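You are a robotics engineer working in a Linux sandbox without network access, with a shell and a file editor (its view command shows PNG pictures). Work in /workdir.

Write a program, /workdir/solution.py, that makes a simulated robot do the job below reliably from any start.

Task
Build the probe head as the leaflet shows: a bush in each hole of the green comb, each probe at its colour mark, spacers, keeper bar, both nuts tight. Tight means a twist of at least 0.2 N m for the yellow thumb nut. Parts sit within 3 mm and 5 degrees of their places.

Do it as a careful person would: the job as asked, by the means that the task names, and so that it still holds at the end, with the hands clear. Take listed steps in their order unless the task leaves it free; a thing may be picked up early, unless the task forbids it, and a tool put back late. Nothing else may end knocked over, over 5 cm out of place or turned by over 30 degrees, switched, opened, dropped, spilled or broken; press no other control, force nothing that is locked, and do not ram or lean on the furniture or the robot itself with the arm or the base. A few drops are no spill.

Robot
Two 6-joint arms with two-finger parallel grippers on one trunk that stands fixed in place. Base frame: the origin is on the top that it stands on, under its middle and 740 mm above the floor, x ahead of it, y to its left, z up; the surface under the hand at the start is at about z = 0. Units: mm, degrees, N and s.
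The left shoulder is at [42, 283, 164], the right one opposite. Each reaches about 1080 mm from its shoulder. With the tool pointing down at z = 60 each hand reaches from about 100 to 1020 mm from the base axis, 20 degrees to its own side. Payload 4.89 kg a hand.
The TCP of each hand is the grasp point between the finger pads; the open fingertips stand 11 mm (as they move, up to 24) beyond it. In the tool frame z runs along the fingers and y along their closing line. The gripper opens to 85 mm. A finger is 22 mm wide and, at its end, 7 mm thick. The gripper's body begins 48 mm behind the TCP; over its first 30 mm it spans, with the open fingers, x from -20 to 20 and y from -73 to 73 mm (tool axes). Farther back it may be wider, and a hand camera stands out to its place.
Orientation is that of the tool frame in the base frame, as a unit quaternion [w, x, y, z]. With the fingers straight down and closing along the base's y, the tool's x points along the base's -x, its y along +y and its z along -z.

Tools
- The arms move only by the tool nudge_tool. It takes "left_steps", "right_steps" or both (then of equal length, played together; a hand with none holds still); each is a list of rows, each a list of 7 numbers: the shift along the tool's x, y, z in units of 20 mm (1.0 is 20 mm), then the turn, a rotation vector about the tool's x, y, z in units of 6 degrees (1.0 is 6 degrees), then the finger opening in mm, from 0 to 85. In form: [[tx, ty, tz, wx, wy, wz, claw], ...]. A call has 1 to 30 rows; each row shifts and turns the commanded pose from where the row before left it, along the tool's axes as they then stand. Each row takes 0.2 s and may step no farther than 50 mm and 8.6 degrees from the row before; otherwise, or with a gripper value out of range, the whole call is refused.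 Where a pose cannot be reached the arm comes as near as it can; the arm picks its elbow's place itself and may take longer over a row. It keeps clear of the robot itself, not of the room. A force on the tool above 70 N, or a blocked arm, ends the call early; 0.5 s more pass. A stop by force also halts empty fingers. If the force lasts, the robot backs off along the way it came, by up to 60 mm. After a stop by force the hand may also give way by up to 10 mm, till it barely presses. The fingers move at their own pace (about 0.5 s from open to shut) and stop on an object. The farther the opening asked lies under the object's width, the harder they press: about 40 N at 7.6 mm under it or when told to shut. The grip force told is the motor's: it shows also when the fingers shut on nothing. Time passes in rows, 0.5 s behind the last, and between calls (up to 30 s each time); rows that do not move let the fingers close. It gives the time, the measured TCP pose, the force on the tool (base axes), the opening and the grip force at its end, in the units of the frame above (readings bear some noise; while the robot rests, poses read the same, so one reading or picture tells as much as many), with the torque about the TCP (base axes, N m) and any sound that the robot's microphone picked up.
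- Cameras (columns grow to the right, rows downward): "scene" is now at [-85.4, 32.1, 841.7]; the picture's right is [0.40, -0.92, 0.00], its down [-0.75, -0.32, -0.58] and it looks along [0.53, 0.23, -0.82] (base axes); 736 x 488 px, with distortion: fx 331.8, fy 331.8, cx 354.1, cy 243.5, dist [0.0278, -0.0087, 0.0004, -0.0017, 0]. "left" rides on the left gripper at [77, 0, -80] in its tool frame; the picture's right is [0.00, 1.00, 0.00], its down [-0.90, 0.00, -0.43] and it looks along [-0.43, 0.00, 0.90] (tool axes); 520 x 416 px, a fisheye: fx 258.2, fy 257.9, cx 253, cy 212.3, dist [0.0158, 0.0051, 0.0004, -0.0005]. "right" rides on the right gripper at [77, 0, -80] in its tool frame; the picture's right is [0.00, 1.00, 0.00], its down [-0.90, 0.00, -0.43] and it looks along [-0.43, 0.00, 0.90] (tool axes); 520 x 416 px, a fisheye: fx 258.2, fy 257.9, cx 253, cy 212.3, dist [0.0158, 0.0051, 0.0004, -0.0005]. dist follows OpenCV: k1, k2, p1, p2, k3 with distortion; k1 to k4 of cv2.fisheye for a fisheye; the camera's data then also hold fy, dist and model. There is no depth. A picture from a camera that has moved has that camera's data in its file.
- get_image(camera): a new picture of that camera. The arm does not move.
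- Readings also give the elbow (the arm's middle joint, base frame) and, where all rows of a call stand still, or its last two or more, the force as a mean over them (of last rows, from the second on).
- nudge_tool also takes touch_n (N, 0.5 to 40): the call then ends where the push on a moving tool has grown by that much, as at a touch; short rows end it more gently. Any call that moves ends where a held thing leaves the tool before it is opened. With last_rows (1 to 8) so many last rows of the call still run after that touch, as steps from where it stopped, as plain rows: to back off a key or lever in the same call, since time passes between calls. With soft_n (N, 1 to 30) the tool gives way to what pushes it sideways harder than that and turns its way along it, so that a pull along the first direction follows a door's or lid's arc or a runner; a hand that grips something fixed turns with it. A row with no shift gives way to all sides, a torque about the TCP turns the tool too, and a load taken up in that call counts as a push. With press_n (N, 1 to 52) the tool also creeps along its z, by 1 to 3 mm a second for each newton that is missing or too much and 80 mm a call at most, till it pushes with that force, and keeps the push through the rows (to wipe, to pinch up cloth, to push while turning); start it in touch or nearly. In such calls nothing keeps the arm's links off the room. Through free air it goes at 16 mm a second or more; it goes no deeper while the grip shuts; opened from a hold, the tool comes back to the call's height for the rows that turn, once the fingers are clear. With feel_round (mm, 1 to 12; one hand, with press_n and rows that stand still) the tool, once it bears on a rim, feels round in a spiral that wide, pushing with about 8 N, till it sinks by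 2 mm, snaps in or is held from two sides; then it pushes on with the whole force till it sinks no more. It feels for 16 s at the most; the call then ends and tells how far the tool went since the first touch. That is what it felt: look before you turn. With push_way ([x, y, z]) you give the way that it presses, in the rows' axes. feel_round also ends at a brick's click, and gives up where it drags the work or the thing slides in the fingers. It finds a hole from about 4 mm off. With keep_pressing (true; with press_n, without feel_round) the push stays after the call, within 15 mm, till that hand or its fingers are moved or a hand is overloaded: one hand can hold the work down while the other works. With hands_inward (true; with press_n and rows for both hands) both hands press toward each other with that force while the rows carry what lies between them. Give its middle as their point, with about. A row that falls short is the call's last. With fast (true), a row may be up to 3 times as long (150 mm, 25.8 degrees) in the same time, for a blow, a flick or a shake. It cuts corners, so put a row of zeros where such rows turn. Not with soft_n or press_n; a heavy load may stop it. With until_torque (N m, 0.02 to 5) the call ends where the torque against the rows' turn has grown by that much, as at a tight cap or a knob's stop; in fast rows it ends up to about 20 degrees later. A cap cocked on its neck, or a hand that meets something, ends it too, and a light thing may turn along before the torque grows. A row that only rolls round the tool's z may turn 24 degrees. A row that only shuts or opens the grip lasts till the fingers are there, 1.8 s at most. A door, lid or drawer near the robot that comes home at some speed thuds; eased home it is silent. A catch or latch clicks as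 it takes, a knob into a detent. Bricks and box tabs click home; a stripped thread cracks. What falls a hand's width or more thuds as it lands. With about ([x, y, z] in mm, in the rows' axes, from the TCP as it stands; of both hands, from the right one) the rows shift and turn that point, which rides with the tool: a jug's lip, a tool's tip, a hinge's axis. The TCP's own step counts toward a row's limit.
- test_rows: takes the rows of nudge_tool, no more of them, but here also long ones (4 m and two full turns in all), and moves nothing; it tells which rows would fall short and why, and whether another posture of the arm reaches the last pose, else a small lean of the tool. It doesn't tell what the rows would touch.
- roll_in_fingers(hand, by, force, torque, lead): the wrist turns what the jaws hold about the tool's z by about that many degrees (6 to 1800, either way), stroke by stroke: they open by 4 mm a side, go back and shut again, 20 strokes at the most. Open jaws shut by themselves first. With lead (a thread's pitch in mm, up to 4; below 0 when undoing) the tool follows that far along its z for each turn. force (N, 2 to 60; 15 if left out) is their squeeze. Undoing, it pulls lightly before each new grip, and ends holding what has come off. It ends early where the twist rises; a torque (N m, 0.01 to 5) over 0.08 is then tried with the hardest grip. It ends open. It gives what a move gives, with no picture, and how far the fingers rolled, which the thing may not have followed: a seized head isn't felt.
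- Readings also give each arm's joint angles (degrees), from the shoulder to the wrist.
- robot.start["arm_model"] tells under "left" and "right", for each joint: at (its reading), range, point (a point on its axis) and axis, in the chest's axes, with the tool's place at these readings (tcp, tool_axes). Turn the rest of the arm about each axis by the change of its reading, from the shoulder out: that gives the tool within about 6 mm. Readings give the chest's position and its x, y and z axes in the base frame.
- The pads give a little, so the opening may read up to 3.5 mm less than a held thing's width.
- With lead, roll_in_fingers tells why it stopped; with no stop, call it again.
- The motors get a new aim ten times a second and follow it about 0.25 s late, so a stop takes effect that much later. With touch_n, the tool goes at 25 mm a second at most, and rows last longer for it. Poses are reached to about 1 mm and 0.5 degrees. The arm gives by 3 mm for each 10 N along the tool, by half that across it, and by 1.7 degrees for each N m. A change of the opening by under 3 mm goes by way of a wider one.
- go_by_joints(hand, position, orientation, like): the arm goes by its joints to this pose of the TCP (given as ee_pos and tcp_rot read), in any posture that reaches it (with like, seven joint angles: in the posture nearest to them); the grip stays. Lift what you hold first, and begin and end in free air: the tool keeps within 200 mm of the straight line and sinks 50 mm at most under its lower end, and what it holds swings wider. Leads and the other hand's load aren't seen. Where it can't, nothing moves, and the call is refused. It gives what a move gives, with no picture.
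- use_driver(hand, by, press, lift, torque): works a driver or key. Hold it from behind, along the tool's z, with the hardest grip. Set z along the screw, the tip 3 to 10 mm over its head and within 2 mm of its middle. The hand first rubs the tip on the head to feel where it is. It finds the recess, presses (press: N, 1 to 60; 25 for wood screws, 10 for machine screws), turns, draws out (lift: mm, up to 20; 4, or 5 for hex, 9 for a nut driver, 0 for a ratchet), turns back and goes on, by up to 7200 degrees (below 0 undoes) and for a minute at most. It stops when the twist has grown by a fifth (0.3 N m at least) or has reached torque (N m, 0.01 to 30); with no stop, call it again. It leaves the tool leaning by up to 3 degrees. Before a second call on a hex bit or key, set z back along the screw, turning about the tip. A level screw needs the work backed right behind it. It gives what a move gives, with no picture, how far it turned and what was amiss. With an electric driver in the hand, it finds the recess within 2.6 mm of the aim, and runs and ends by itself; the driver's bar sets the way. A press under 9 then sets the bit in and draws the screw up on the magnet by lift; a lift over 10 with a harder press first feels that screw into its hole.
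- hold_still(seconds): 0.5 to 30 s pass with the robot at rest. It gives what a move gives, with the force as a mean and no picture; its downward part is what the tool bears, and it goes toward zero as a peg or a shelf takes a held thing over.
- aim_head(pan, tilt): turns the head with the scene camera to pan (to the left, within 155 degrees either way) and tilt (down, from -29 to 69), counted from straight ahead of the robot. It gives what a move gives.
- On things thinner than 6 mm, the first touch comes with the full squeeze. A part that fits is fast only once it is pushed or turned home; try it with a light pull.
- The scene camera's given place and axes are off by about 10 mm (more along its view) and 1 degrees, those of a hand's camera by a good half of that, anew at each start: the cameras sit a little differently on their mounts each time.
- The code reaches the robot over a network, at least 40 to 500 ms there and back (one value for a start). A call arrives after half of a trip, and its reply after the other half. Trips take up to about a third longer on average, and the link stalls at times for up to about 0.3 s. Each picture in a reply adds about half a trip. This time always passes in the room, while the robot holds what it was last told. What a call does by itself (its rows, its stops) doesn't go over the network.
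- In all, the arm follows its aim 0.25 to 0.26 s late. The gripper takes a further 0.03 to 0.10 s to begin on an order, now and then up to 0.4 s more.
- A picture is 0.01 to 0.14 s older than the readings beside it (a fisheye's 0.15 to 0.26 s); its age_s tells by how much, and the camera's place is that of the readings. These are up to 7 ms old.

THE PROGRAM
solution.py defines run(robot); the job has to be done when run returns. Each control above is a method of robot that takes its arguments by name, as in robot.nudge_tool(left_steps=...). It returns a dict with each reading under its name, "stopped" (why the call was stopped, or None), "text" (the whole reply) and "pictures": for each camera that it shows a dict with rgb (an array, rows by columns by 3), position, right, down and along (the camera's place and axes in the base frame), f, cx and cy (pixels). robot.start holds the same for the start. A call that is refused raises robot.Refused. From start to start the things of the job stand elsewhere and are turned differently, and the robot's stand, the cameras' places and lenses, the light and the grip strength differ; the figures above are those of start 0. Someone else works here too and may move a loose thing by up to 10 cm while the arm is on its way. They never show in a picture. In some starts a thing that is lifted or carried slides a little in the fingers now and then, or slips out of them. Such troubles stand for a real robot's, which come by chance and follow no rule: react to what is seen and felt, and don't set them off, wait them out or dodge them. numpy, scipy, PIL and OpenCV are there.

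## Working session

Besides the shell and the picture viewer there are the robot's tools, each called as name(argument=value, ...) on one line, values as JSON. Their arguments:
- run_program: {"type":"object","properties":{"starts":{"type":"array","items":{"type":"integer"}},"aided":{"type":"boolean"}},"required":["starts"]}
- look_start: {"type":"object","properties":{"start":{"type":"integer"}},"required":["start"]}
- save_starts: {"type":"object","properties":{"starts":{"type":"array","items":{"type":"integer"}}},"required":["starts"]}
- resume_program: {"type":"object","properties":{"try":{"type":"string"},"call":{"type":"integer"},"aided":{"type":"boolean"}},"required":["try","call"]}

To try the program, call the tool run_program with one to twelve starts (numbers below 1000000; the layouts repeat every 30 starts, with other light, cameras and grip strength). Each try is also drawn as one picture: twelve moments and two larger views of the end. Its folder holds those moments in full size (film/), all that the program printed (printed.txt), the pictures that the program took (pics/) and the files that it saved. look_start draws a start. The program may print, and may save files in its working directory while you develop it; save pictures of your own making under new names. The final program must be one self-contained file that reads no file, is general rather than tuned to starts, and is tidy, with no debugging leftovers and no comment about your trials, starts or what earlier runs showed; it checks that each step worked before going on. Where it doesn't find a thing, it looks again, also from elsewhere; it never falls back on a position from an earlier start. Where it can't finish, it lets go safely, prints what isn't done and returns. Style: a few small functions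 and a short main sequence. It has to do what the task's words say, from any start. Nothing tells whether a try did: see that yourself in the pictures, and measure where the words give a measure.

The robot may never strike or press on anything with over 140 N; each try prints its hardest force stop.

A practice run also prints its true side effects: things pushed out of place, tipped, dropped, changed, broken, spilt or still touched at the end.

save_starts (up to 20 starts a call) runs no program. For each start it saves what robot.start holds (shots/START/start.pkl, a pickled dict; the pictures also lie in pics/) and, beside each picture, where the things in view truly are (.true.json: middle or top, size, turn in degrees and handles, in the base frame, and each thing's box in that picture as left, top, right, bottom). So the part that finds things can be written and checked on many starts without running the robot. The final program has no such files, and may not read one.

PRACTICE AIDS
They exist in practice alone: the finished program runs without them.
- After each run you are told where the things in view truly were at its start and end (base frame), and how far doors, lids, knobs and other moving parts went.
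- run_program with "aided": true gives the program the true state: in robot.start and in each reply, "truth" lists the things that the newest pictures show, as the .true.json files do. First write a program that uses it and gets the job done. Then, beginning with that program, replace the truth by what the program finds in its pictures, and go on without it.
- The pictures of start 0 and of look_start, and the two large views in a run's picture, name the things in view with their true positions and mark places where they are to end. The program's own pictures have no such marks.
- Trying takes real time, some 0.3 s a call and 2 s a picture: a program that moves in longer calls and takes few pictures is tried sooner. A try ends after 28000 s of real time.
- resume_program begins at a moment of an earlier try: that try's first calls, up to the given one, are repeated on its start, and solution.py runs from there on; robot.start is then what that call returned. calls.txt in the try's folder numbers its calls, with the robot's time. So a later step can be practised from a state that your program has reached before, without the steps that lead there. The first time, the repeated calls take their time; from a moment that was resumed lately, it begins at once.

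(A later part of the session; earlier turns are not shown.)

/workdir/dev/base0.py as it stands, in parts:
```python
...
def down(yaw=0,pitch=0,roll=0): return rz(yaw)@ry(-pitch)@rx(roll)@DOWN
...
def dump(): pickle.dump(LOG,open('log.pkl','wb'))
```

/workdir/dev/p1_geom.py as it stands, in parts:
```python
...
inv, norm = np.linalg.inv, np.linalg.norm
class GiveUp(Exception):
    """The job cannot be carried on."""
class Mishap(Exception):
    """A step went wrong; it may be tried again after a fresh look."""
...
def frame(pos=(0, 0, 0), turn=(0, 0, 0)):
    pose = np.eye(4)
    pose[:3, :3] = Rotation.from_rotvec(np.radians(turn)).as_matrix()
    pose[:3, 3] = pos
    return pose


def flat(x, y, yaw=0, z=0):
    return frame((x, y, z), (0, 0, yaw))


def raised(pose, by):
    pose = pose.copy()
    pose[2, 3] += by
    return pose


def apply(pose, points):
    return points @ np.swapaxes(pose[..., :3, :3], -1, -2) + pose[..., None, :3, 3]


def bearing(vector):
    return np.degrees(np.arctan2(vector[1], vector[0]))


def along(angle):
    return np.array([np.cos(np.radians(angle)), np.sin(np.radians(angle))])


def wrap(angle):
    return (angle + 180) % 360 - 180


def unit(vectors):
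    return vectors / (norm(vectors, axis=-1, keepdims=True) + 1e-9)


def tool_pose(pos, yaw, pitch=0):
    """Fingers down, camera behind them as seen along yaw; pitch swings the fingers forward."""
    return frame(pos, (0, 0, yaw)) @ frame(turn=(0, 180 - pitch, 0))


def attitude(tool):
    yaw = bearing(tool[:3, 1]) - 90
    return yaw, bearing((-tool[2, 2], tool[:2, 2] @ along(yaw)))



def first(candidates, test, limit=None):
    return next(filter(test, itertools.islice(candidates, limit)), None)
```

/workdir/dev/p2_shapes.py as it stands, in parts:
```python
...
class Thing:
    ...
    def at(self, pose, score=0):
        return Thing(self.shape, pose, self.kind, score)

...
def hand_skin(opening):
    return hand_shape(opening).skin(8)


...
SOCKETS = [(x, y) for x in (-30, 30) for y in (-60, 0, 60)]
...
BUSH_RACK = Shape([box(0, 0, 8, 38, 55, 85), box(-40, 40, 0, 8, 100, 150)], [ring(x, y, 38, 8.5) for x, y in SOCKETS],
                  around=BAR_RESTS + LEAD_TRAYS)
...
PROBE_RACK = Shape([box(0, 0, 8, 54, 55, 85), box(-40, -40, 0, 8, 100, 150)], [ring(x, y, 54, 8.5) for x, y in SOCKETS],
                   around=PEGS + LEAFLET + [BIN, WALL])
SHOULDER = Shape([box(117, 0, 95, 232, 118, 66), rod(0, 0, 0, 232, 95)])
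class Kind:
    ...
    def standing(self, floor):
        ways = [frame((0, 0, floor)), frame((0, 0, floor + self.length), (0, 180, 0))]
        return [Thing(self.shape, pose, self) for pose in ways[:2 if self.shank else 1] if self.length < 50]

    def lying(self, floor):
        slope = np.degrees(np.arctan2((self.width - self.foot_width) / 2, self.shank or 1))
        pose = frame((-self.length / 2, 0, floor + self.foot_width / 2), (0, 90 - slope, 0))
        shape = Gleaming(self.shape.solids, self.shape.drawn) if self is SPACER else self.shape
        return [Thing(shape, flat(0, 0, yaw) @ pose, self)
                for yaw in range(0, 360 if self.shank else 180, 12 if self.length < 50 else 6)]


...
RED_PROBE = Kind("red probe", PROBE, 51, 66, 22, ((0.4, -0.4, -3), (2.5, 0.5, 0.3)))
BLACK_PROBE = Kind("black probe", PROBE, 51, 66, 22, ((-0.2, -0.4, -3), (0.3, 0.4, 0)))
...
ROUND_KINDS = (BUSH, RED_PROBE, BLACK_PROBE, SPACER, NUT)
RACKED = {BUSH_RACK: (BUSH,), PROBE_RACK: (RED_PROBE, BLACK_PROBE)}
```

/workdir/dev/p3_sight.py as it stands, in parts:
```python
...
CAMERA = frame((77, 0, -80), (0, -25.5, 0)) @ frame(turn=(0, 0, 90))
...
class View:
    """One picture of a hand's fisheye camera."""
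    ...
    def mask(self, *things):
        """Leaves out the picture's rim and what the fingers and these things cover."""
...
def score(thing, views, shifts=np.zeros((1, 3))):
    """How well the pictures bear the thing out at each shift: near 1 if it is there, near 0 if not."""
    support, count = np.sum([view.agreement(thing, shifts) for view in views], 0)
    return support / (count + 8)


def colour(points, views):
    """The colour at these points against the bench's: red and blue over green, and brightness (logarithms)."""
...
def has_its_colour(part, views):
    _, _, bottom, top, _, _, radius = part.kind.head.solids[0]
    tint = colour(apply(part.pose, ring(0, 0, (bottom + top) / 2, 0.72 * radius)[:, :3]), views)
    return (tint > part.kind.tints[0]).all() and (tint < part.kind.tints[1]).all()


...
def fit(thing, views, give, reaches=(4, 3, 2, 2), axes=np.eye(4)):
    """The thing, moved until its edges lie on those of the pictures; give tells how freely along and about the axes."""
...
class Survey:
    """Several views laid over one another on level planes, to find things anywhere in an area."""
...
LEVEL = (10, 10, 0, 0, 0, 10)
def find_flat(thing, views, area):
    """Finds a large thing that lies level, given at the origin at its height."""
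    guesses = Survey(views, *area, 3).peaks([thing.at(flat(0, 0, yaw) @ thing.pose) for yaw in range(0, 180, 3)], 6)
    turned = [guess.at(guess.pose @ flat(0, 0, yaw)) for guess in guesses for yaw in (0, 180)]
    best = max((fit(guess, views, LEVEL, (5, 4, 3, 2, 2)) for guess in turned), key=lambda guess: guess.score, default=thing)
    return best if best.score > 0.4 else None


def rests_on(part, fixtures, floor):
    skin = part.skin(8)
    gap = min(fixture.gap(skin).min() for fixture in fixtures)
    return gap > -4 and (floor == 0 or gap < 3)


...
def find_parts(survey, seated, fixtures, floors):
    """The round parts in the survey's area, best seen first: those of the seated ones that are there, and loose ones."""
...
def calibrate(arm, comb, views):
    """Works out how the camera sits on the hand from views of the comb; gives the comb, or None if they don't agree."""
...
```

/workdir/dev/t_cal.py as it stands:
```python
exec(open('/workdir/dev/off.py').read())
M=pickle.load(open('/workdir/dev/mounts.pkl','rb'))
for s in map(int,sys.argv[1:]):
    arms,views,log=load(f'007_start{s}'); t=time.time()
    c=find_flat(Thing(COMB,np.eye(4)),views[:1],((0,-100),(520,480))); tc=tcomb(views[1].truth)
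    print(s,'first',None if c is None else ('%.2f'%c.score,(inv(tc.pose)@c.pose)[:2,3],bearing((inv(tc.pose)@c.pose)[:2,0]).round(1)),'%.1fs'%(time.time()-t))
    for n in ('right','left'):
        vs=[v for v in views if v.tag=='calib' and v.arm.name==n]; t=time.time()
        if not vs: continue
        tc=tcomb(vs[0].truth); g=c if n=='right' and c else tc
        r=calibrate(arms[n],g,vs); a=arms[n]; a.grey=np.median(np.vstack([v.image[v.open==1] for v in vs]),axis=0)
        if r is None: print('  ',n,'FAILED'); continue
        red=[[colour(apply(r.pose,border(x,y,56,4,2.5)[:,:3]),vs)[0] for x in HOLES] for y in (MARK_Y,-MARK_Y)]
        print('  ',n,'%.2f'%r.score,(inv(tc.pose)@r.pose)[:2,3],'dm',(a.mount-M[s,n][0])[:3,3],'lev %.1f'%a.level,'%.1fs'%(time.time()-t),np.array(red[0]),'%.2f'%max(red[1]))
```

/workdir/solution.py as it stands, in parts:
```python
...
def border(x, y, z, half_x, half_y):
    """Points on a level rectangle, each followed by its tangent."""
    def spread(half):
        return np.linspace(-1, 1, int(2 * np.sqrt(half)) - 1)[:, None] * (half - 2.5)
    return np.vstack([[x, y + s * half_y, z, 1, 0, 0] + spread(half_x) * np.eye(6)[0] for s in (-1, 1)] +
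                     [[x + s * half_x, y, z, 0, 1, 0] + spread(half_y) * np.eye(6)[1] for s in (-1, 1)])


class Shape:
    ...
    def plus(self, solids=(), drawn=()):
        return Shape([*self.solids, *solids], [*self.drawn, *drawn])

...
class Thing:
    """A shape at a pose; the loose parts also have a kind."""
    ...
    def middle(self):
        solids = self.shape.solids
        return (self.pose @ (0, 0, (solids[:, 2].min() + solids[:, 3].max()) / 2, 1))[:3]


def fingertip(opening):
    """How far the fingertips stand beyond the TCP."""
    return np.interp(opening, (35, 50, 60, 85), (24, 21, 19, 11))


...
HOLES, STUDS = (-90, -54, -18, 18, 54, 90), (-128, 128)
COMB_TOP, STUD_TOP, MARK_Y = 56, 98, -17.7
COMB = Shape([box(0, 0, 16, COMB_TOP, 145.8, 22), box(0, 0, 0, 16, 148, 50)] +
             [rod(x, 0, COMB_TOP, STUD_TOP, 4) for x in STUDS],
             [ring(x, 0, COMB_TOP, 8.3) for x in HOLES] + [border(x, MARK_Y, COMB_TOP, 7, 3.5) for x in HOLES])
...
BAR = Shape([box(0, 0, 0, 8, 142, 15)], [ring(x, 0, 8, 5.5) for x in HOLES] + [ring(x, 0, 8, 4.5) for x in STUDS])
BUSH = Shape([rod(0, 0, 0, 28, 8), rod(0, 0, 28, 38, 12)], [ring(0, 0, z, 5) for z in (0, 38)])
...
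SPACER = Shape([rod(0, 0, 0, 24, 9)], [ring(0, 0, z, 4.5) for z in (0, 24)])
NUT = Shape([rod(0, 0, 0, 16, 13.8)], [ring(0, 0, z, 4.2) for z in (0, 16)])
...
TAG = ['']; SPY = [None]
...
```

```bash
cd /workdir; python - <<'E'
s=open('dev/p3_sight.py').read()
a=s.index('    turned = [guess.at(guess.pose @ flat(0, 0, yaw)) for guess in guesses'); b=s.index('def rests_on')
s=s[:a]+'''    best = max((fit(guess.at(guess.pose @ flat(0, 0, yaw)), views, (10, 10, 6, 1, 1, 10), (5, 4, 3, 2, 2))
                for guess in guesses for yaw in (0, 180)), key=lambda guess: guess.score, default=thing)
    if best.score > 0.45:
        return fit(best.at(flat(*best.pose[:2, 3], bearing(best.pose[:2, 0]), thing.pose[2, 3])), views, LEVEL)


'''+s[b:]
open('dev/p3_sight.py','w').write(s)
E
cat > dev/p4_arm.py <<'E'

# ---------------------------------------------------------------- arms

TRAVEL_HEIGHT = 185


def route(*stops):
    """From each stop to the next: straight up, across, and straight down."""
    targets = []
    for start, end in itertools.pairwise(stops):
        height = max(TRAVEL_HEIGHT, start[2, 3], end[2, 3])
        targets += [raised(start, height - start[2, 3]), raised(end, height - end[2, 3]), end]
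    return targets


class Arm:
    """Moves one hand from its measured pose along arcs round its own base."""

    def __init__(self, robot, name):
        self.robot, self.name, self.side = robot, name, 1 if name == "left" else -1
        self.base = np.array(robot.start["arm_model"][name]["point"][0][:2], float)
        self.mount, self.level, self.grey = np.eye(4), 0, None
        self.opening, self.held, self.parked = 85, None, False
        self.read(robot.start)

    def read(self, reply):
        w, x, y, z = reply[self.name + "_tcp_rot"]
        turn = Rotation.from_quat((x, y, z, w)).as_rotvec(degrees=True)
        self.pose = raised(frame(reply[self.name + "_ee_pos"], turn), self.level)
        self.width = reply[self.name + "_grip_width"]
        if self.held and self.width < 3:
            name, self.held = self.held.kind.name, None
            raise Mishap(f"the {name} slipped out of the fingers")
        return reply

    def reach(self, point):
        return norm(point[..., :2] - self.base, axis=-1)

    def heading(self, point):
        """Direction of the arm's plane when its wrist is over this point."""
        return bearing(point[:2] - self.base) + self.side * np.degrees(np.arcsin(min(1, 134 / self.reach(point))))

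    def wrist(self, tool):
        """The middles of the wrist's three housings, and the angle of the last joint."""
        centre = tool[:3, 3] - 242 * tool[:3, 2]
        across = np.append(along(self.heading(centre) + 90), 0)
        out = unit(np.cross(tool[:3, 2], across))
        knuckle = centre - 100 * out
        return np.array([centre, knuckle, knuckle + self.side * 127 * across]), bearing(-out @ tool[:3, :2])

    def shoulder(self, tool):
        return Thing(SHOULDER, flat(*self.base, self.heading(self.wrist(tool)[0][0]) - 90 * self.side))

    def effort(self, tool):
        """How awkward the pose is for the arm; infinite if it is plainly beyond it."""
        housings, roll = self.wrist(tool)
        radius = self.reach(housings[0])
        if abs(roll) > 165 or not 225 < radius < 940:
            return np.inf
        return abs(attitude(tool)[1]) + abs(roll) / 10 + max(0, 270 - radius, radius - 860) / 3

    def path(self, targets, pace=45):
        """Poses, one for each row, that lead through the targets without winding the wrist past its stop."""
        def polar(tool):
            yaw, pitch = attitude(tool)
            heading = self.heading(self.wrist(tool)[0][0])
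            return np.array([self.reach(tool[:3, 3]), bearing(tool[:2, 3] - self.base), tool[2, 3],
                             heading + wrap(yaw - heading), pitch])

        poses = [self.pose]
        for a, b in itertools.pairwise(map(polar, [self.pose, *targets])):
            length = norm(((b - a)[0], np.radians((b - a)[1]) * max(a[0], b[0]), (b - a)[2]))
            count = int(max(length / pace, norm((b - a)[3:]) / 7.5)) + 1
            for radius, angle, z, yaw, pitch in np.linspace(a, b, count + 1)[1:]:
                poses.append(tool_pose((*(self.base + radius * along(angle)), z), yaw, pitch))
        return poses

    def rows(self, poses):
        steps = [inv(a) @ b for a, b in itertools.pairwise(poses)]
        return [np.r_[s[:3, 3] / 20, Rotation.from_matrix(s[:3, :3]).as_rotvec(degrees=True) / 6,
                      self.opening].tolist() for s in steps]

    def rest(self, count):
        return [[0, 0, 0, 0, 0, 0, self.opening]] * count

    def can_follow(self, poses):
        poses = [poses[i] for i in np.unique(np.linspace(0, len(poses) - 1, 31).round().astype(int))]
        return "fall short" not in self.robot.test_rows(**{self.name + "_steps": self.rows(poses)})["text"]

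    def play(self, rows, **options):
        """Runs the rows; tells whether they all ran in full."""
        self.parked = False
        for index in range(0, len(rows), 30):
            reply = self.read(self.robot.nudge_tool(**{self.name + "_steps": rows[index:index + 30]}, **options))
            if reply["stopped"] or "out of reach" in reply["text"]:
                return False
        return True

    def move(self, *targets, pace=45):
        if not self.play(self.rows(self.path(targets, pace)) + self.rest(2)):
            raise Mishap(f"the {self.name} hand was stopped on its way")

    def feel(self, target, pace, force=4):
        """Moves gently; tells whether it got there without a touch."""
        return self.play(self.rows(self.path([target], pace)), touch_n=force)

    def grip(self, opening):
        self.opening = float(opening)
        self.held = None if opening else self.held
        self.play(self.rest(1))

    def look(self):
        view = View(self.robot.get_image(camera=self.name)["pictures"][self.name], self)
        self.pose = view.tool
        return view
E
cat > dev/p5_bench.py <<'E'

# ---------------------------------------------------------------- the bench, and ways to hold its parts

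SIDES = {"left": ((150, 130), (540, 780)), "right": ((50, -480), (490, 150))}
MIDDLE = ((0, -100), (520, 480))
ROOM = 13


def camera_over(arm, point, height, turn=0):
    """Tool poses that put the camera straight over the point."""
    heading = arm.heading(point) + turn
    tools = [tool_pose((*point[:2], height), heading + yaw, pitch) @ frame(-CAMERA[:3, 3])
             for yaw in (0, 40, -40, 80, -80) for pitch in (-7, -30)]
    return sorted(tools, key=lambda tool: arm.effort(tool) + abs(wrap(attitude(tool)[0] - heading)) / 3)


def pinch(pitch, depth):
    """The point of the pads (tool frame) that is depth above the fingers' lowest corner and well inside them."""
    sin, cos = abs(np.sin(np.radians(pitch))), np.cos(np.radians(pitch))
    inward = min(11, depth / (2 * sin + 1e-9))
    return np.array([np.sign(pitch) * (11 - inward), 0, fingertip(0) - (depth - inward * sin) / cos])


class Grasp:
    """A way to hold a part: the fingers close level on a point of it, which lies at the pinch of the pads."""

    def __init__(self, part, point, width, yaw, pitch, pinch):
        self.part, self.width, self.offset = part, width, abs(point[0])
        self.tool = tool_pose((part.pose @ (*point, 1))[:3], yaw, pitch) @ frame(-pinch)

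    def follow(self, part):
        self.part, self.tool = part, part.pose @ inv(self.part.pose) @ self.tool

    def held(self, tool):
        """The part in the tool frame, once the fingers have closed on it at this pose."""
        local = inv(tool) @ self.part.pose
        pose = frame(local[:3, 3] * (1, 0, 1), (0, bearing((local[2, 2], local[0, 2])), 0))
        return Thing(self.part.kind.shape, pose, self.part.kind)


def grasps(part):
    kind, axis, pitches = part.kind, part.pose[:3, 2], range(-60, 41, 10)
    if kind is BAR:
        return [Grasp(part, (x, 0, kind.grip), kind.width, bearing(part.pose[:, 0]) + turn, pitch, pinch(pitch, 4.5))
                for x in (0, -36, 36, -72, 72) for turn in (0, 180) for pitch in pitches]
    yaws = [yaw for yaw in bearing(axis) + np.arange(0, 360, 15) if abs(axis[:2] @ along(yaw + 90)) < 0.1]
    if axis[2] < -0.7 and kind.shank:
        return [Grasp(part, (0, 0, 9), kind.foot_width, yaw, pitch, pinch(pitch - 90, 6)) for yaw in yaws for pitch in (30, 40)]
    ends = [part] if kind.shank or axis[2] > 0.7 else [part, part.at(part.pose @ frame((0, 0, kind.length), (0, 180, 0)))]
    depth = min(7, kind.grip - kind.shank - 2 if axis[2] > 0.7 else kind.width / 2 - 3)
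    return [Grasp(end, (0, 0, kind.grip), kind.width, yaw, pitch, pinch(pitch, depth))
            for end in ends for yaw in yaws for pitch in pitches]


class Bench:
    """What has been seen on the bench."""

    def __init__(self):
        self.comb, self.racks, self.parts = None, {}, []

    @property
    def things(self):
        return [thing for thing in (self.comb, *self.racks.values(), *self.parts) if thing]

    def is_clear(self, arm, tool, opening, held=None):
        """Whether hand, wrist and shoulder keep off everything at this pose."""
        hand, housings = apply(raised(tool, 2), hand_skin(round(opening))), arm.wrist(tool)[0]
        if hand[:, 2].min() < 3.4 or housings[:, 2].min() < 70:
            return False
        low = hand[hand[:, 2] < 110]
        for thing in self.things:
            points = hand if thing.shape is PROBE_RACK else low
            if thing.gap(points).min(initial=99) < 3.4 or thing.gap(housings).min() < 62:
                return False
        shoulder, studs = arm.shoulder(tool), self.comb and apply(self.comb.pose, np.array([(x, 0, 160) for x in STUDS]))
        if self.comb and shoulder.gap(studs).min() < min(10, arm.shoulder(arm.pose).gap(studs).min() - 2):
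            return False
        return not held or shoulder.gap(apply(tool, held.skin(20))).min() > 10

    def is_open(self, arm, *stops, held=None):
        """Whether the arm can go from stop to stop."""
        poses = arm.path(route(arm.pose, *stops))
        aloft = [pose for pose in poses[1::2] + poses[-1:] if pose[2, 3] > TRAVEL_HEIGHT - 30]
        return all(self.is_clear(arm, pose, 85, held) for pose in aloft) and arm.can_follow(poses)

    def reachable(self, arm, tools):
        """The first of the poses that the arm can go to, or None."""
        return first(tools, lambda tool: arm.effort(tool) < np.inf and self.is_clear(arm, tool, 85) and self.is_open(arm, tool))

    def placings(self, arm, held, goal, opening, seating):
        """Clear tool poses that bring the held part to the goal, turned any way round, best first."""
        turns = (0, 180) if held.kind is BAR else range(0, 360, 15)
        tools = [(frame(goal[:3, 3]) @ flat(0, 0, turn) @ frame(-goal[:3, 3]) @ goal @ inv(held.pose), turn) for turn in turns]
        low, high = (-70, 45) if not seating else (-3, 3) if held.kind is NUT else (-70, 25)
        for tool, turn in sorted(tools, key=lambda way: arm.effort(way[0]) + 40 * seating * abs(along(way[1])[1])):
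            if tool[2, 2] < 0 and low < attitude(tool)[1] < high and arm.effort(tool) < np.inf:
                short = goal[2, 3] + held.kind.shank + 2 - apply(tool, hand_skin(round(opening)))[:, 2].min()
                if self.is_clear(arm, raised(tool, seating * np.clip(short, 0, 14)), opening, held):
                    yield tool

    def plan(self, arm, part, goals, seating):
        """The easiest grasp by which the arm can take the part to one of the goals, and that goal; or None."""
        tests = 0
        for grasp in sorted(grasps(part), key=lambda grasp: arm.effort(grasp.tool) + 0.7 * grasp.offset):
            held, opening = grasp.held(grasp.tool), grasp.width + ROOM
            if tests > 30 or arm.effort(grasp.tool) == np.inf:
                return None
            if self.is_clear(arm, grasp.tool, opening):
                ways = ((goal, tool) for goal in goals
                        for tool in itertools.islice(self.placings(arm, held, goal, opening, seating), 2))
                for goal, tool in itertools.islice(ways, 3):
                    tests += 1
                    if self.is_open(arm, grasp.tool, tool, held=held):
                        return grasp, goal

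    def free_places(self, arm, part):
        """Poses on the open bench in which to put the part down for a better grip: upright ones, then lying ones."""
        spots = np.array([(x, y, 4) for x in range(110, 470, 20) for y in range(-400, 720, 20)], float)
        room = np.min([thing.gap(spots) for thing in self.things if thing is not part], axis=0) - part.kind.length / 2
        merit = np.where((room > 20) & (np.abs(arm.reach(spots) - 470) < 170),
                         3 * room.clip(None, 80) - norm(spots - part.middle, axis=1), -np.inf)
        spots = [spots[i] for i in np.argsort(-merit)[:18:3] if merit[i] > -np.inf]
        ways = part.kind.standing(0)[:1] + part.kind.lying(0)[:1] if part.kind is not BAR else [part.at(np.eye(4))]
        return [[flat(*spot[:2]) @ way.pose for spot in spots] for way in ways]

    def suits(self, pose, left, right, slack=0):
        """Whether both arms can work on a comb at this pose."""
        line = apply(pose, np.array([(x, 0, 0) for x in STUDS + HOLES]))
        return min(left.reach(line[:2]).min() - 250, left.reach(line[2:]).min() - 275, line[:, 0].min() - 90,
                   right.reach(line).min() - 280, 870 - right.reach(line).max()) > -slack

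    def comb_places(self, left, right):
        """Poses that suit both arms and that the comb can be carried to, nearest first."""
        skin, start = COMB.skin(15), self.comb.pose
        moves = np.array(list(itertools.product(range(-160, 161, 10), range(-160, 161, 10), range(-60, 61, 10))))

        def moved(move):
            return flat(*move[:2]) @ start @ flat(0, 0, move[2])

        def gap(pose, things):
            return min((thing.gap(apply(pose, skin)).min() for thing in things), default=99)

        for elbow_room in (35, 15):
            for move in moves[np.argsort(norm(moves[:, :2], axis=1) + 1.5 * np.abs(moves[:, 2]))]:
                if (self.suits(moved(move), left, right, -5) and gap(moved(move), self.racks.values()) > 12
                        and gap(moved(move), self.parts) > elbow_room
                        and all(gap(raised(moved(move * share), 12), self.things[1:]) > 3 for share in (0.25, 0.5, 0.75))):
                    yield moved(move)
E
cat > dev/p6_job.py <<'E'

# ---------------------------------------------------------------- the job

class Job:
    """The steps of the work; one arm works at a time while the other is parked."""

    def __init__(self, robot):
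        self.robot, self.bench = robot, Bench()
        self.left, self.right = Arm(robot, "left"), Arm(robot, "right")
        self.arm, self.built, self.origin = self.right, [], None

    def go(self, tool):
        self.arm.move(*route(self.arm.pose, tool))

    def view_from(self, tools):
        """A picture from the first of the poses that can be reached, in a list; none if there is no such pose."""
        tool = self.bench.reachable(self.arm, tools)
        if tool is None:
            return []
        if not self.arm.held and self.arm.opening < 85:
            self.arm.move(route(self.arm.pose, self.arm.pose)[0])
            self.arm.opening = 85
        self.go(tool)
        view = self.arm.look()
        return [view.mask(self.arm.held.at(view.tool @ self.arm.held.pose)) if self.arm.held else view]

    def parking(self, arm):
        places = ((560, 152), (430, 110), (400, 65)) if arm is self.left else ((360, 3), (330, 10))
        points = [arm.base + radius * along(angle) for radius, angle in places]
        return self.bench.reachable(arm, [tool_pose((*point, 310), arm.heading(point)) for point in points])

    def park(self, arm):
        if not arm.parked:
            tool = self.parking(arm)
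            if tool is None:
                raise Mishap(f"the {arm.name} arm cannot get out of the way")
            arm.move(*route(arm.pose, tool))
            arm.parked = True

    def use(self, arm):
        """Parks the other arm, and measures this one's camera against the comb if that is still to do."""
        self.park(self.left if arm is self.right else self.right)
        self.arm, views = arm, []
        for spread in (0, 20, -20) if arm.grey is None else ():
            x, y = self.bench.comb.pose[:2, 3]
            for turn, pitch in ((-70, 0), (-25, 15), (0, -35), (30, -10), (70, 0)):
                yaw = arm.heading(np.array([x, y])) + turn + spread
                views += self.view_from(tool_pose((x, y, 165), yaw + more, pitch * share)
                                        for share in (1, 0.5, -1) for more in (0, 25, -25))
            comb = calibrate(arm, self.bench.comb, views)
            if comb:
                arm.grey = np.median(np.vstack([view.image[view.open == 1] for view in views]), axis=0)
                self.bench.comb, self.comb_views = comb, views
                return
            self.find_comb(views[-5:])
        if arm.grey is None:
            raise GiveUp(f"the {arm.name} camera cannot make out the comb")

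    def find_comb(self, views):
        """Brings the comb's pose up to date from the views; tells whether they show it."""
        old = self.bench.comb
        comb = follow(old, views, LEVEL, 5) if old and views else None
        if views and not (comb and comb.score > 0.45):
            comb = find_flat(Thing(old.shape if old else COMB, np.eye(4)), views, MIDDLE)
            if comb and old and comb.pose[:, 0] @ old.pose[:, 0] < 0:
                comb = fit(comb.at(comb.pose @ flat(0, 0, 180)), views, LEVEL)
        self.bench.comb = comb or old
        return bool(comb)

    def overview(self):
        """First, rough sight of the comb and the probe rack, and the choice of the arm that starts."""
        bench = self.bench
        for x, y, yaw in ((330, 20, 100), (320, -140, 20), (300, 80, 60), (260, -20, 130), (250, -220, 40), (340, -60, -30)):
            views = self.view_from(tool_pose((x, y, z), yaw, 10) for z in (280, 240))
            if views and not bench.comb:
                self.find_comb(views)
            if views and not bench.racks.get(PROBE_RACK):
                bench.racks[PROBE_RACK] = find_flat(Thing(PROBE_RACK, np.eye(4)), views, SIDES["right"])
            if bench.comb and bench.racks.get(PROBE_RACK):
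                break
        if not bench.comb:
            raise GiveUp("the comb is nowhere to be seen")
        self.park(self.right)
        over_comb = tool_pose((*bench.comb.pose[:2, 3], 165), self.left.heading(bench.comb.pose[:3, 3]))
        self.use(self.left if bench.is_open(self.left, over_comb) or self.parking(self.left) is None else self.right)

    def read_marks(self):
        """The probe that the colour mark of each hole asks for, the red ones first."""
        comb = self.bench.comb
        for pose in (comb.pose, comb.pose @ flat(0, 0, 180)):
            red = [colour(apply(pose, border(x, MARK_Y, COMB_TOP, 4, 2.5)[:, :3]), self.comb_views)[0] > 0.25 for x in HOLES]
            if sum(red) == 3:
                self.bench.comb = fit(comb.at(pose), self.comb_views, LEVEL)
                return [(RED_PROBE if is_red else BLACK_PROBE, x) for is_red, x in sorted(zip(red, HOLES), key=lambda m: not m[0])]
        raise GiveUp("the colour marks cannot be read")

    def survey(self, area, round=0):
        """Looks an area over and notes all that is in it; later rounds look from other sides and on top of things too."""
        bench, views = self.bench, []
        corner, size = np.array(area[0]), np.subtract(area[1], area[0])
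        columns, rows = ((np.arange(count) + 0.5) / count for count in np.ceil(size / (200, 175)))
        for index, row in enumerate(rows[::self.arm.side]):
            for column in columns[::1 if index % 2 else -1]:
                views += self.view_from(camera_over(self.arm, corner + size * (column, row), 285, (0, 50, -50)[round % 3]))
        if not views:
            return
        self.find_comb(views)
        for shape in RACKED:
            bench.racks[shape] = find_flat(Thing(shape, np.eye(4)), views, area) or bench.racks.get(shape)
        bench.racks = {shape: rack for shape, rack in bench.racks.items() if rack}
        seated = [kind.seated(rack.pose @ flat(x, y, 0, shape.solids[0, 3] - kind.shank))
                  for shape, rack in bench.racks.items() for kind in RACKED[shape] for x, y in SOCKETS]
        seated += [kind.seated(bench.comb.pose @ flat(x, 0, 0, kind.seat)) for kind in ROUND_KINDS
                   for x in (HOLES if kind.shank else STUDS) if all((kind.seat, x) != (k.seat, at) for k, at in self.built)]
        bars = [] if (BAR, 0) in self.built else [find_flat(Thing(BAR.shape, flat(0, 0, 0, z), BAR), views, area) for z in (18, 0)]
        bars = sorted(filter(None, bars), key=lambda bar: -bar.score)[:1]
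        parts = find_parts(Survey(views, *area), seated, [bench.comb, *bench.racks.values(), *bars],
                           (0, 8, 16, 38, 56) if round else (0, 8))
        elsewhere = [part for part in bench.parts if np.abs((part.middle[:2] - corner) / size - 0.5).max() > 0.5]
        bench.parts = bars + parts + elsewhere

    def make_room(self):
        """Carries the comb a little way if it stands too near an arm's base to be worked on."""
        bench, arm = self.bench, self.arm
        for attempt in range(5):
            if bench.suits(bench.comb.pose, self.left, self.right, 8):
                return
            self.survey((bench.comb.pose[:2, 3] - (170, 260), bench.comb.pose[:2, 3] + (230, 260)), attempt)
            start = bench.comb.pose
            tools = sorted((tool_pose((*start[:2, 3], 64), bearing(start[:, 0]) + turn, pitch) for turn in (0, 180)
                            for pitch in (0, -15, -30)), key=arm.effort)
            ways = ((tool, goal @ inv(start) @ tool) for goal in bench.comb_places(self.left, self.right) for tool in tools)
            way = first(ways, lambda way: bench.is_clear(arm, way[0], 66) and bench.is_open(arm, *way), 60)
            if way:
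                self.carry_comb(*way)

    def carry_comb(self, tool, goal):
        arm, comb = self.arm, self.bench.comb
        arm.opening = 66
        self.go(raised(tool, 50))
        if not self.find_comb([arm.look()]) or norm((self.bench.comb.pose - comb.pose)[:3, 3]) > 5:
            return
        if arm.feel(tool, 5, 6):
            arm.grip(0)
            if 40 < arm.width < 47:
                lifted = arm.play(arm.rows(arm.path([raised(tool, 14)], 4)))
                if lifted and arm.play(arm.rows(arm.path([raised(goal, 14)], 10))):
                    arm.feel(raised(goal, -4), 2, 15)
                self.bench.comb = comb.at(flat(*arm.pose[:2, 3], bearing((arm.pose @ inv(tool) @ comb.pose)[:, 0])))
            arm.grip(66)
        arm.move(raised(arm.pose, 100))
        self.find_comb([arm.look()])

    def look_closely(self, part, views):
        """The part as the views show it now; a mishap if it is not there."""
        axes, turns = flat(0, 0, bearing(part.pose[:3, 2])), (0,) if abs(part.pose[2, 2]) > 0.7 else range(-15, 16, 5)
        give = (3, 3, 0.3, 0, 0, 0) if part.is_upright else (3, 3, 1, 0, 2, 8)
        if part.kind is BAR:
            give, turns = (3, 3, 1, 0, 0, 3), (-2, 0, 2)
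        seen = follow(part, views, give, 7, turns, axes)
        if seen.score < 0.3 or part.kind.tints and not has_its_colour(seen, views):
            raise Mishap(f"the {part.kind.name} is not where it was seen")
        return seen

    def pick(self, grasp):
        arm = self.arm
        arm.opening = grasp.width + ROOM
        self.go(raised(grasp.tool, 40))
        views = [arm.look()]
        grasp.follow(self.look_closely(grasp.part, views))
        arm.move(raised(grasp.tool, 30))
        if not arm.feel(grasp.tool, 5):
            raise Mishap(f"the fingers met something beside the {grasp.part.kind.name}")
        grasp.follow(self.look_closely(grasp.part, views + [arm.look()]))
        if norm((grasp.tool - arm.pose)[:3, 3]) > 0.6:
            arm.feel(grasp.tool, 2)
        held, self.origin = grasp.held(arm.pose), grasp.part.pose
        arm.grip(0)
        if not -4 < arm.width - grasp.width < 1.5:
            arm.grip(grasp.width + ROOM)
            raise Mishap(f"the fingers did not close on the {held.kind.name}")
        arm.held = held
        arm.move(raised(arm.pose, held.kind.shank + 10), pace=12)

    def look_at_held(self):
        """Brings the held part's pose in the fingers up to date; gives the view."""
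        arm = self.arm
        view = arm.look()
        held = arm.held.at(view.tool @ arm.held.pose)
        give = (1, 1, 0.3, 0.1, 0.5 if held.kind is BAR else 0, 1)
        held = follow(held, [view], give, 10, range(-15, 16, 5), view.tool @ frame(turn=(90, 0, 0)))
        arm.held = held.at(inv(view.tool) @ held.pose, held.score)
        return view.mask(held)

    def put_down(self, goal):
        arm, opening = self.arm, self.arm.width + ROOM
        tool = first(self.bench.placings(arm, arm.held, goal, opening, False), lambda tool: self.bench.is_open(arm, tool), 8)
        if tool is None:
            raise Mishap(f"there is no way to put the {arm.held.kind.name} down")
        goal, part = tool @ arm.held.pose, arm.held
        self.go(raised(tool, 15 + part.kind.shank))
        self.look_at_held()
        arm.feel(raised(goal @ inv(arm.held.pose), 4), 5) and arm.feel(raised(arm.pose, -8), 1, 2)
        arm.grip(opening)
        arm.move(raised(arm.pose, 30), pace=10)
        self.bench.parts.insert(0, part.at(goal))

    def fetch(self, part, seat):
        """Takes the part up in a grip that will do for its seat; where there is none, first puts it down better."""
        bench, arm = self.bench, self.arm
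        if not part.is_upright:
            views = self.view_from(camera_over(arm, part.middle, 200))
            part.pose = self.look_closely(part, views).pose if views else part.pose
        direct = bench.plan(arm, part, [seat], True)
        plan = direct or first((bench.plan(arm, part, goals, False) for goals in bench.free_places(arm, part)), bool)
        if not plan:
            raise Mishap(f"the {arm.name} hand cannot get at the {part.kind.name}")
        bench.parts.remove(part)
        self.pick(plan[0])
        if not direct:
            self.put_down(plan[1])

    def aim(self, seat, height):
        """Steers the held part's foot to the height over its seat (in the comb's frame) by sight."""
        arm = self.arm
        for _ in range(5):
            if not self.find_comb([self.look_at_held()]):
                raise Mishap("the comb is not where it was seen")
            tool = raised(self.bench.comb.pose @ seat, height - seat[2, 3]) @ inv(arm.held.pose)
            error = apply(tool, arm.held.skin(20)) - apply(arm.pose, arm.held.skin(20))
            if norm(error[:, :2], axis=1).max() < 0.3 and abs(error[:, 2].mean()) < 1.5:
                return
            arm.move(raised(tool, max(0, arm.pose[2, 3] - tool[2, 3]) / 2), tool, pace=15)

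    def insert(self, x):
        """Brings the held part into or onto its seat."""
        bench, arm, kind = self.bench, self.arm, self.arm.held.kind
        ways = bench.placings(arm, arm.held, bench.comb.pose @ flat(x, 0, 0, kind.seat), arm.width + ROOM, True)
        tool = first(ways, lambda tool: bench.is_open(arm, tool, held=arm.held), 8)
        if tool is None:
            raise Mishap(f"the {kind.name} cannot be brought to its seat as it is held")
        seat = flat(x, 0, bearing((inv(bench.comb.pose) @ tool @ arm.held.pose)[:, 0]), kind.seat)
        self.go(raised(tool, kind.mouth - kind.seat + 15))
        self.aim(seat, kind.mouth + 3)

        def foot():
            return (arm.pose @ arm.held.pose)[2, 3]

        entered = arm.feel(raised(arm.pose, kind.mouth - 6 - foot()), 1.5, 3)
        if kind is NUT:
            return self.tighten()
        if not entered:
            arm.play(arm.rest(5), press_n=7, feel_round=3, push_way=(-arm.pose[2, :3]).tolist())
        if foot() > kind.mouth - 3:
            arm.move(raised(arm.pose, 10))
            raise Mishap(f"the {kind.name} did not go in")
        arm.feel(raised(arm.pose, kind.seat + 0.3 - foot()), 4, 5)
        arm.grip(arm.width + ROOM)

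    def tighten(self):
        arm = self.arm
        arm.held = None
        for _ in range(4):
            reply = arm.read(self.robot.roll_in_fingers(hand=arm.name, by=1800, lead=1.25, torque=0.35))
            if "twist" in reply["text"]:
                break
        arm.grip(NUT.width + ROOM)

    def height_over_seat(self, kind, x, views):
        """How far above its seat a part of this kind shows; None if there is none."""
        part = kind.seated(self.bench.comb.pose @ flat(x, 0, 0, kind.seat))
        heights = np.arange(-2, kind.mouth - kind.seat + 2, 0.5)
        best = part.at(raised(part.pose, heights[score(part, views, heights[:, None] * (0, 0, 1)).argmax()]))
        best = fit(best, views, (0.5, 0.5, 1, 0, 0, 0), (2, 2))
        if best.score > 0.3 and (kind is BAR or has_its_colour(best, views)):
            return best.pose[2, 3] - kind.seat

    def check(self, kind, x):
        """Draws the hand back and tells whether the part is home; one that stands proud is noted as loose."""
        self.arm.move(raised(self.arm.pose, 35), pace=12)
        views = [self.arm.look()]
        self.find_comb(views)
        height = self.height_over_seat(kind, x, views)
        if height is None:
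            raise Mishap(f"the {kind.name} does not show at its seat")
        if height > 2:
            self.bench.parts.insert(0, kind.seated(self.bench.comb.pose @ flat(x, 0, 0, kind.seat + height)))
        return height <= 2

    def add(self, kind, x):
        """Fits one part of this kind at the place x along the comb, whatever it takes."""
        bench, troubles = self.bench, 0
        arms = (self.left, self.right) if kind in (BUSH, BAR) else (self.right, self.left)
        for _ in range(12):
            try:
                seat = bench.comb.pose @ flat(x, 0, 0, kind.seat)
                if not self.arm.held:
                    self.use(arms[troubles % 4 == 2])
                    if troubles or not any(part.kind is kind for part in bench.parts):
                        side = SIDES[self.arm.name]
                        self.survey((np.min([side[0], MIDDLE[0]], 0), np.max([side[1], MIDDLE[1]], 0)) if troubles else side, troubles)
                    parts = [part for part in bench.parts if part.kind is kind]
                    if not parts:
                        raise Mishap(f"no {kind.name} is in sight")
                    part = min(parts, key=lambda part: (norm((part.pose - seat)[:3, 3]) > 45, -part.score))
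                    self.fetch(part, seat)
                if self.arm.held:
                    self.insert(x)
                    if self.check(kind, x):
                        self.built.append((kind, x))
                        bench.comb.shape = bench.comb.shape.plus(kind.head, x, kind.seat)
                        return
            except Mishap as mishap:
                print(f"Trying again: {mishap}.")
                troubles += 1
        raise GiveUp(f"the {kind.name} could not be fitted")

    def leave(self):
        for arm in (self.arm, self.left, self.right):
            self.park(arm)


def run(robot):
    job = Job(robot)
    try:
        job.overview()
        probes = job.read_marks()
        job.make_room()
        for kind, x in [*((BUSH, x) for x in HOLES), *probes, *((SPACER, x) for x in STUDS), (BAR, 0), *((NUT, x) for x in STUDS)]:
            job.add(kind, x)
        print("The probe head is built.")
    except (GiveUp, Mishap, robot.Refused) as trouble:
        print(f"Not done: {trouble}.")
    job.leave()
E
cat > dev/tail.py <<'E'


# ================================================================ development wrapper
import pickle as _pickle, time as _time, traceback as _tb
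np.set_printoptions(precision=1, suppress=True, linewidth=200)
_LOG = []; TAG = []; SPY = [None]; _EV = []
class _Spy:
    def __init__(s, robot):
        s._r = robot; s.start = robot.start; s.Refused = robot.Refused; s.n = 0; s.t = 0
        _LOG.append(('start', {}, s.strip(robot.start)))
    def strip(s, rep):
        out = dict(rep)
        if out.get('pictures'):
            out['pictures'] = {k: {**v, 'rgb': cv2.imencode('.png', v['rgb'])[1]} for k, v in out['pictures'].items()}
        return out
    def __getattr__(s, name):
        def call(**kw):
            rep = getattr(s._r, name)(**kw); s.n += 1; s.t = rep.get('time', s.t)
            _LOG.append((name, dict(kw, tag='/'.join(TAG)), s.strip(rep)))
            known = ('time', 'left_', 'right_', 'chest', 'head pan', 'left joints', 'right joints')
            more = ' | '.join(l for l in rep['text'].split('\n') if not l.startswith(known))
            a = kw.get('hand') or ('left' if 'left_steps' in kw else 'right')
            if name == 'test_rows' and 'fall short' in more: print('   #%d test %s: %s' % (s.n, TAG[-1:], more[:150]))
            if name not in ('get_image', 'test_rows') and (more or norm(rep[a + '_force']) > 5):
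                more = more.replace("the force on the tool changed by as much as was asked; the commanded pose now lies on the row's line, as far along as the tool got", 'TOUCH')
                print('   #%d %.0fs' % (s.n, s.t), TAG[-1:], name[:5], 'z %.1f' % rep[a + '_ee_pos'][2], np.array(rep[a + '_force']), more[:400])
            return rep
        return call
def dbg(*a): print('#%d %.0fs' % (SPY[0].n, SPY[0].t), *a)
def _p(t):
    if t is None: return 'None'
    return '%s%s t%.0f s%.2f' % (t.kind.name + ' ' if t.kind else '', t.pose[:3, 3], np.degrees(np.arccos(np.clip(t.pose[2, 2], -1, 1))), t.score)
def _t(T): return '%s yaw %.0f p %.1f' % (T[:3, 3], wrap(attitude(T)[0]), attitude(T)[1])
def _h(h): return 'held %s r %s s%.2f' % (h.pose[:3, 3], Rotation.from_matrix(inv(frame(turn=(0, 180, 0)))[:3, :3] @ h.pose[:3, :3]).as_rotvec(degrees=True), h.score)
def _state(job):
    b = job.bench; d = lambda t: t and (t.kind.name if t.kind else None, t.pose.copy(), t.score)
    return dict(comb=d(b.comb), parts=[d(p) for p in b.parts], racks={'probe' if k is PROBE_RACK else 'bush': d(v) for k, v in b.racks.items()},
                built=[(k.name, x) for k, x in job.built], arm=job.arm.name,
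                arms={a.name: (a.mount, a.level, a.grey, d(a.held), a.opening, a.parked) for a in (job.left, job.right)})
def _trace(name, before=None, after=None):
    f = getattr(Job, name)
    def g(self, *a, **k):
        TAG.append(name); t = _time.process_time(); _EV.append((SPY[0].n, name, 'in', _state(self)))
        try:
            if before: dbg(name, before(self, *a, **k))
            r = f(self, *a, **k)
            if after: dbg(name, after(self, r, *a, **k), '(%.0f cpu)' % (_time.process_time() - t) if _time.process_time() - t > 5 else '')
            return r
        finally: TAG.pop(); _EV.append((SPY[0].n, name, 'out', _state(self)))
    setattr(Job, name, g)
_trace('overview', None, lambda s, r: (s.arm.name, _p(s.bench.comb), round(bearing(s.bench.comb.pose[:, 0])), _p(s.bench.racks.get(PROBE_RACK))))
_trace('use'); _trace('park')
_trace('survey', None, lambda s, r, *a: ' '.join('%s%s%d(%d,%d)' % (p.kind.name[:2], '' if p.is_upright else 'T%d_' % np.degrees(np.arccos(p.pose[2, 2])), 100 * p.score, *p.middle[:2]) for p in s.bench.parts))
_trace('carry_comb', lambda s, a, b: (_t(a), _t(b)), lambda s, r, *a: (_p(s.bench.comb), round(bearing(s.bench.comb.pose[:, 0]))))
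_trace('add', lambda s, k, x: '=========== %s %d' % (k.name, x))
_trace('look_closely', None, lambda s, r, p, v: 'd %s s%.2f' % ((r.pose - p.pose)[:3, 3], r.score))
_trace('pick', lambda s, g: (s.arm.name, _p(g.part), _t(g.tool)), lambda s, r, g: (_h(s.arm.held), s.arm.width))
_trace('look_at_held', None, lambda s, r: _h(s.arm.held))
_trace('aim', None, lambda s, r, *a: (_t(s.arm.pose), _p(s.bench.comb)))
_trace('put_down', lambda s, g: g[:3, 3]); _trace('insert'); _trace('tighten'); _trace('fetch'); _trace('check')
_trace('height_over_seat', None, lambda s, r, *a: r and round(r, 1))
_run = run
def run(robot):
    SPY[0] = _Spy(robot); t = _time.process_time()
    try: _run(SPY[0])
    except Exception: print(_tb.format_exc())
    finally:
        _pickle.dump(_LOG, open('log.pkl', 'wb')); _pickle.dump(_EV, open('events.pkl', 'wb'))
        dbg('cpu %.0f' % (_time.process_time() - t)); print('.' * 1500)
E
cat > dev/build.sh <<'E'
#!/bin/bash
cd /workdir/dev; cat p[0-9]_*.py $@ > ../solution.py; python -m pyflakes ../solution.py 2>/dev/null; python -c "exec(open('../solution.py').read())"; wc -l ../solution.py
E
chmod +x dev/build.sh; sed -i 's/    return next(filter(test, itertools.islice(candidates, limit)), None)/    return next(filter(test, itertools.islice(candidates, limit)), None)/' dev/p1_geom.py; dev/build.sh tail.py; python dev/t_cal.py 0 3 | grep first
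```

```text
1224 ../solution.py
0 first ('0.33', array([-0.2 , -7.46]), np.float64(-0.4)) 1.1s
3 first ('0.28', array([ 0.78, -2.46]), np.float64(-2.3)) 1.1s
```

```bash
cd /workdir; cat > dev/ed.py <<'E'
def rep(f,a,b,n=1):
    f='/workdir/dev/'+f; s=open(f).read(); assert s.count(a)>=1,(f,a); assert n!=1 or s.count(a)==1,(f,a,s.count(a)); open(f,'w').write(s.replace(a,b))
def between(f,a,b,new):
    f='/workdir/dev/'+f; s=open(f).read(); i=s.index(a); j=s.index(b,i) if b else len(s); open(f,'w').write(s[:i]+new+s[j:])
E
python - <<'E'
exec(open('dev/ed.py').read())
rep('p2_shapes.py','RACKED = {BUSH_RACK: (BUSH,), PROBE_RACK: (RED_PROBE, BLACK_PROBE)}','RACKED = {BUSH_RACK: (BUSH,), PROBE_RACK: (RED_PROBE, BLACK_PROBE)}')
rep('p4_arm.py','self.rows(self.path([target], pace)), touch_n=force)','self.rows(self.path([target], pace)) + self.rest(1), touch_n=force)')
rep('p5_bench.py','''        aloft = [pose for pose in poses[1::2] + poses[-1:] if pose[2, 3] > TRAVEL_HEIGHT - 30]
        return all(self.is_clear(arm, pose, 85, held) for pose in aloft) and arm.can_follow(poses)''',
'''        clear = (self.is_clear(arm, pose, 85, held) for pose in poses[::2] if pose[2, 3] > TRAVEL_HEIGHT - 30)
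        return all(itertools.dropwhile(lambda is_clear: not is_clear, clear)) and arm.can_follow(poses)''')
rep('p5_bench.py','''        turns = (0, 180) if held.kind is BAR else range(0, 360, 15)
''','''        goal = min(goal, goal @ flat(0, 0, 180), key=lambda pose: (pose @ inv(held.pose))[2, 2])
        turns = (0, 180) if held.kind is BAR else range(0, 360, 15)
''')
rep('p5_bench.py','''def camera_over(''','''def inside(point, area):
    return (point[:2] > area[0]).all() and (point[:2] < area[1]).all()


def camera_over(''')
rep('p6_job.py','''        for shape in RACKED:
            bench.racks[shape] = find_flat(Thing(shape, np.eye(4)), views, area) or bench.racks.get(shape)
        bench.racks = {shape: rack for shape, rack in bench.racks.items() if rack}
''','''        for shape, side in zip(RACKED, SIDES.values()):
            rack = find_flat(Thing(shape, np.eye(4)), views, side)
            if rack and (shape not in bench.racks or inside(rack.middle, area)):
                bench.racks[shape] = rack
''')
rep('p6_job.py','''            if views and not bench.racks.get(PROBE_RACK):
                bench.racks[PROBE_RACK] = find_flat(Thing(PROBE_RACK, np.eye(4)), views, SIDES["right"])
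            if bench.comb and bench.racks.get(PROBE_RACK):''','''            if views and not bench.racks and (rack := find_flat(Thing(PROBE_RACK, np.eye(4)), views, SIDES["right"])):
                bench.racks[PROBE_RACK] = rack
            if bench.comb and bench.racks:''')
rep('p6_job.py','''        elsewhere = [part for part in bench.parts if np.abs((part.middle[:2] - corner) / size - 0.5).max() > 0.5]
        bench.parts = bars + parts + elsewhere''','''        bench.parts = [part for part in bench.parts if not inside(part.middle, area)] + [
            part for part in bars + parts if inside(part.middle, area)]''')
rep('p6_job.py','''            arm.move(raised(tool, max(0, arm.pose[2, 3] - tool[2, 3]) / 2), tool, pace=15)''','''            if norm((tool - arm.pose)[:2, 3]) > 4:
                arm.move(raised(tool, 12))
            arm.feel(tool, 4)''')
between('p6_job.py','    def add(self','    def leave','''    def add(self, kind, x):
        """Fits one part of this kind at the place x along the comb, looking afresh after each mishap."""
        bench, troubles, surveyed = self.bench, 0, 0
        arms = (self.left, self.right) if kind in (BUSH, BAR) else (self.right, self.left)
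        for _ in range(12):
            try:
                if self.arm.held and troubles % 2 == 0:
                    self.put_down(self.origin)
                if not self.arm.held:
                    self.use(arms[troubles % 4 == 2])
                side = SIDES[self.arm.name]
                if surveyed < troubles:
                    self.survey((np.min([side[0], MIDDLE[0]], 0), np.max([side[1], MIDDLE[1]], 0)), troubles - 1)
                    surveyed = troubles
                elif self.arm not in self.has_surveyed:
                    self.survey(side)
                    self.has_surveyed.append(self.arm)
                if not self.arm.held:
                    self.fetch(kind, bench.comb.pose @ flat(x, 0, 0, kind.seat))
                if self.arm.held:
                    self.insert(x)
                    if self.check(kind, x):
                        self.built.append((kind, x))
                        bench.comb.shape = bench.comb.shape.plus(kind.head, x, kind.seat)
                        return
            except Mishap as mishap:
                print(f"Trying again: {mishap}.")
                troubles += 1
        raise GiveUp(f"the {kind.name} could not be fitted")

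''')
rep('p6_job.py','self.arm, self.built, self.origin = self.right, [], None','self.arm, self.built, self.origin, self.has_surveyed = self.right, [], None, []')
rep('p6_job.py','''    def fetch(self, part, seat):
        """Takes the part up in a grip that will do for its seat; where there is none, first puts it down better."""
        bench, arm = self.bench, self.arm
''','''    def fetch(self, kind, seat):
        """Takes a part up in a grip that will do for its seat; where there is none, puts it down better instead."""
        bench, arm = self.bench, self.arm
        part = min((part for part in bench.parts if part.kind is kind), default=None,
                   key=lambda part: (norm((part.pose - seat)[:3, 3]) > 45, -(part.score or 1)))
        if part is None:
            raise Mishap(f"no {kind.name} is in sight")
''')
E
dev/build.sh tail.py
```

```text
1238 ../solution.py
```

run_program(starts=[7], aided=true)

```text
start 7: the program ran to its end; ended at 1775 s after 1160 calls; force stops 0; side effects: none; picture: runs/008_start7/film.png
truly, at the start (base frame, mm): green probe comb middle [286.0, 76.0, 49.0], turned -2.0 degrees; insulating bush middle [368.0, 475.0, 29.0], turned -90.0 degrees; red contact probe middle [368.0, -105.0, 50.0], turned -90.0 degrees; insulating bush middle [368.0, 415.0, 29.0], turned -90.0 degrees; black contact probe middle [428.0, -105.0, 50.0], turned -90.0 degrees; insulating bush middle [400.0, 296.0, 19.0], turned -141.0 degrees; red contact probe middle [368.0, -165.0, 50.0], turned -90.0 degrees; insulating bush middle [428.0, 475.0, 29.0], turned -90.0 degrees; black contact probe middle [428.0, -165.0, 50.0], turned -90.0 degrees; insulating bush middle [484.0, 400.0, 19.0], turned 50.0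 degrees; red contact probe middle [368.0, -225.0, 50.0], turned -90.0 degrees; insulating bush middle [490.0, 325.0, 19.0], turned 46.0 degrees; black contact probe middle [428.0, -225.0, 50.0], turned -90.0 degrees; keeper bar middle [298.0, 455.0, 22.0], turned -90.0 degrees; steel spacer middle [263.0, -145.0, 20.0], turned 180.0 degrees; steel spacer middle [168.0, -165.0, 12.0], turned -78.0 degrees
truly, at the end (base frame, mm): green probe comb middle [286.0, 76.0, 49.0], turned -2.0 degrees; insulating bush middle [269.0, 76.0, 47.0], turned -115.0 degrees; red contact probe middle [269.0, 76.0, 62.0], turned -166.0 degrees; insulating bush middle [196.0, 80.0, 47.0], turned -119.0 degrees; black contact probe middle [304.0, 75.0, 62.0], turned -63.0 degrees; insulating bush middle [304.0, 75.0, 47.0], turned -173.0 degrees; red contact probe middle [196.0, 80.0, 62.0], turned -112.0 degrees; insulating bush middle [232.0, 78.0, 47.0], turned -115.0 degrees; black contact probe middle [376.0, 73.0, 62.0], turned -119.0 degrees; insulating bush middle [376.0, 73.0, 47.0], turned 19.0 degrees; red contact probe middle [341.0, 74.0, 62.0], turned -135.0 degrees; insulating bush middle [341.0, 74.0, 47.0], turned 10.0 degrees; black contact probe middle [232.0, 79.0, 62.0], turned -108.0 degrees; keeper bar middle [298.0, 455.0, 22.0], turned -90.0 degrees; steel spacer middle [263.0, -143.0, 20.0], turned -170.0 degrees; steel spacer middle [118.0, -279.0, 8.0], turned -82.0 degrees

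   #1154 test ['fetch']: right hand would fall short: row 10, 11, 12, 13 (row 10: the arm would meet the robot's body; short by 37.0 mm and 0.0 degrees; another posture of the
   #1155 test ['fetch']: right hand would fall short: row 10, 11, 12, 13 (row 10: the arm would meet the robot's body; short by 37.0 mm and 0.0 degrees; another posture of the
   #1156 test ['fetch']: right hand would fall short: row 9, 10, 11, 12, 13 (row 9: the arm would meet the robot's body; short by 6.0 mm and 4.0 degrees; another posture of th
   #1157 test ['fetch']: right hand would fall short: row 9, 10, 11, 12, 13 (row 9: the arm would meet the robot's body; short by 6.0 mm and 4.0 degrees; another posture of th
   #1158 test ['fetch']: right hand would fall short: row 9, 10, 11, 12, 13 (row 9: the arm would meet the robot's body; short by 6.0 mm and 4.0 degrees; another posture of th
Trying again: the right hand cannot get at the spacer.
Not done: the spacer could not be fitted.
#1160 1775s cpu 1217
..........................................................................................................................................................................................................................................................................................................................................................................................................................................................................................................................................................................................................................................................................................................................................................................................................................................................................................................................................................................................................................................................................................................................................................................................................................................................................................................................................................................................................................................................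..................................................................................................
```

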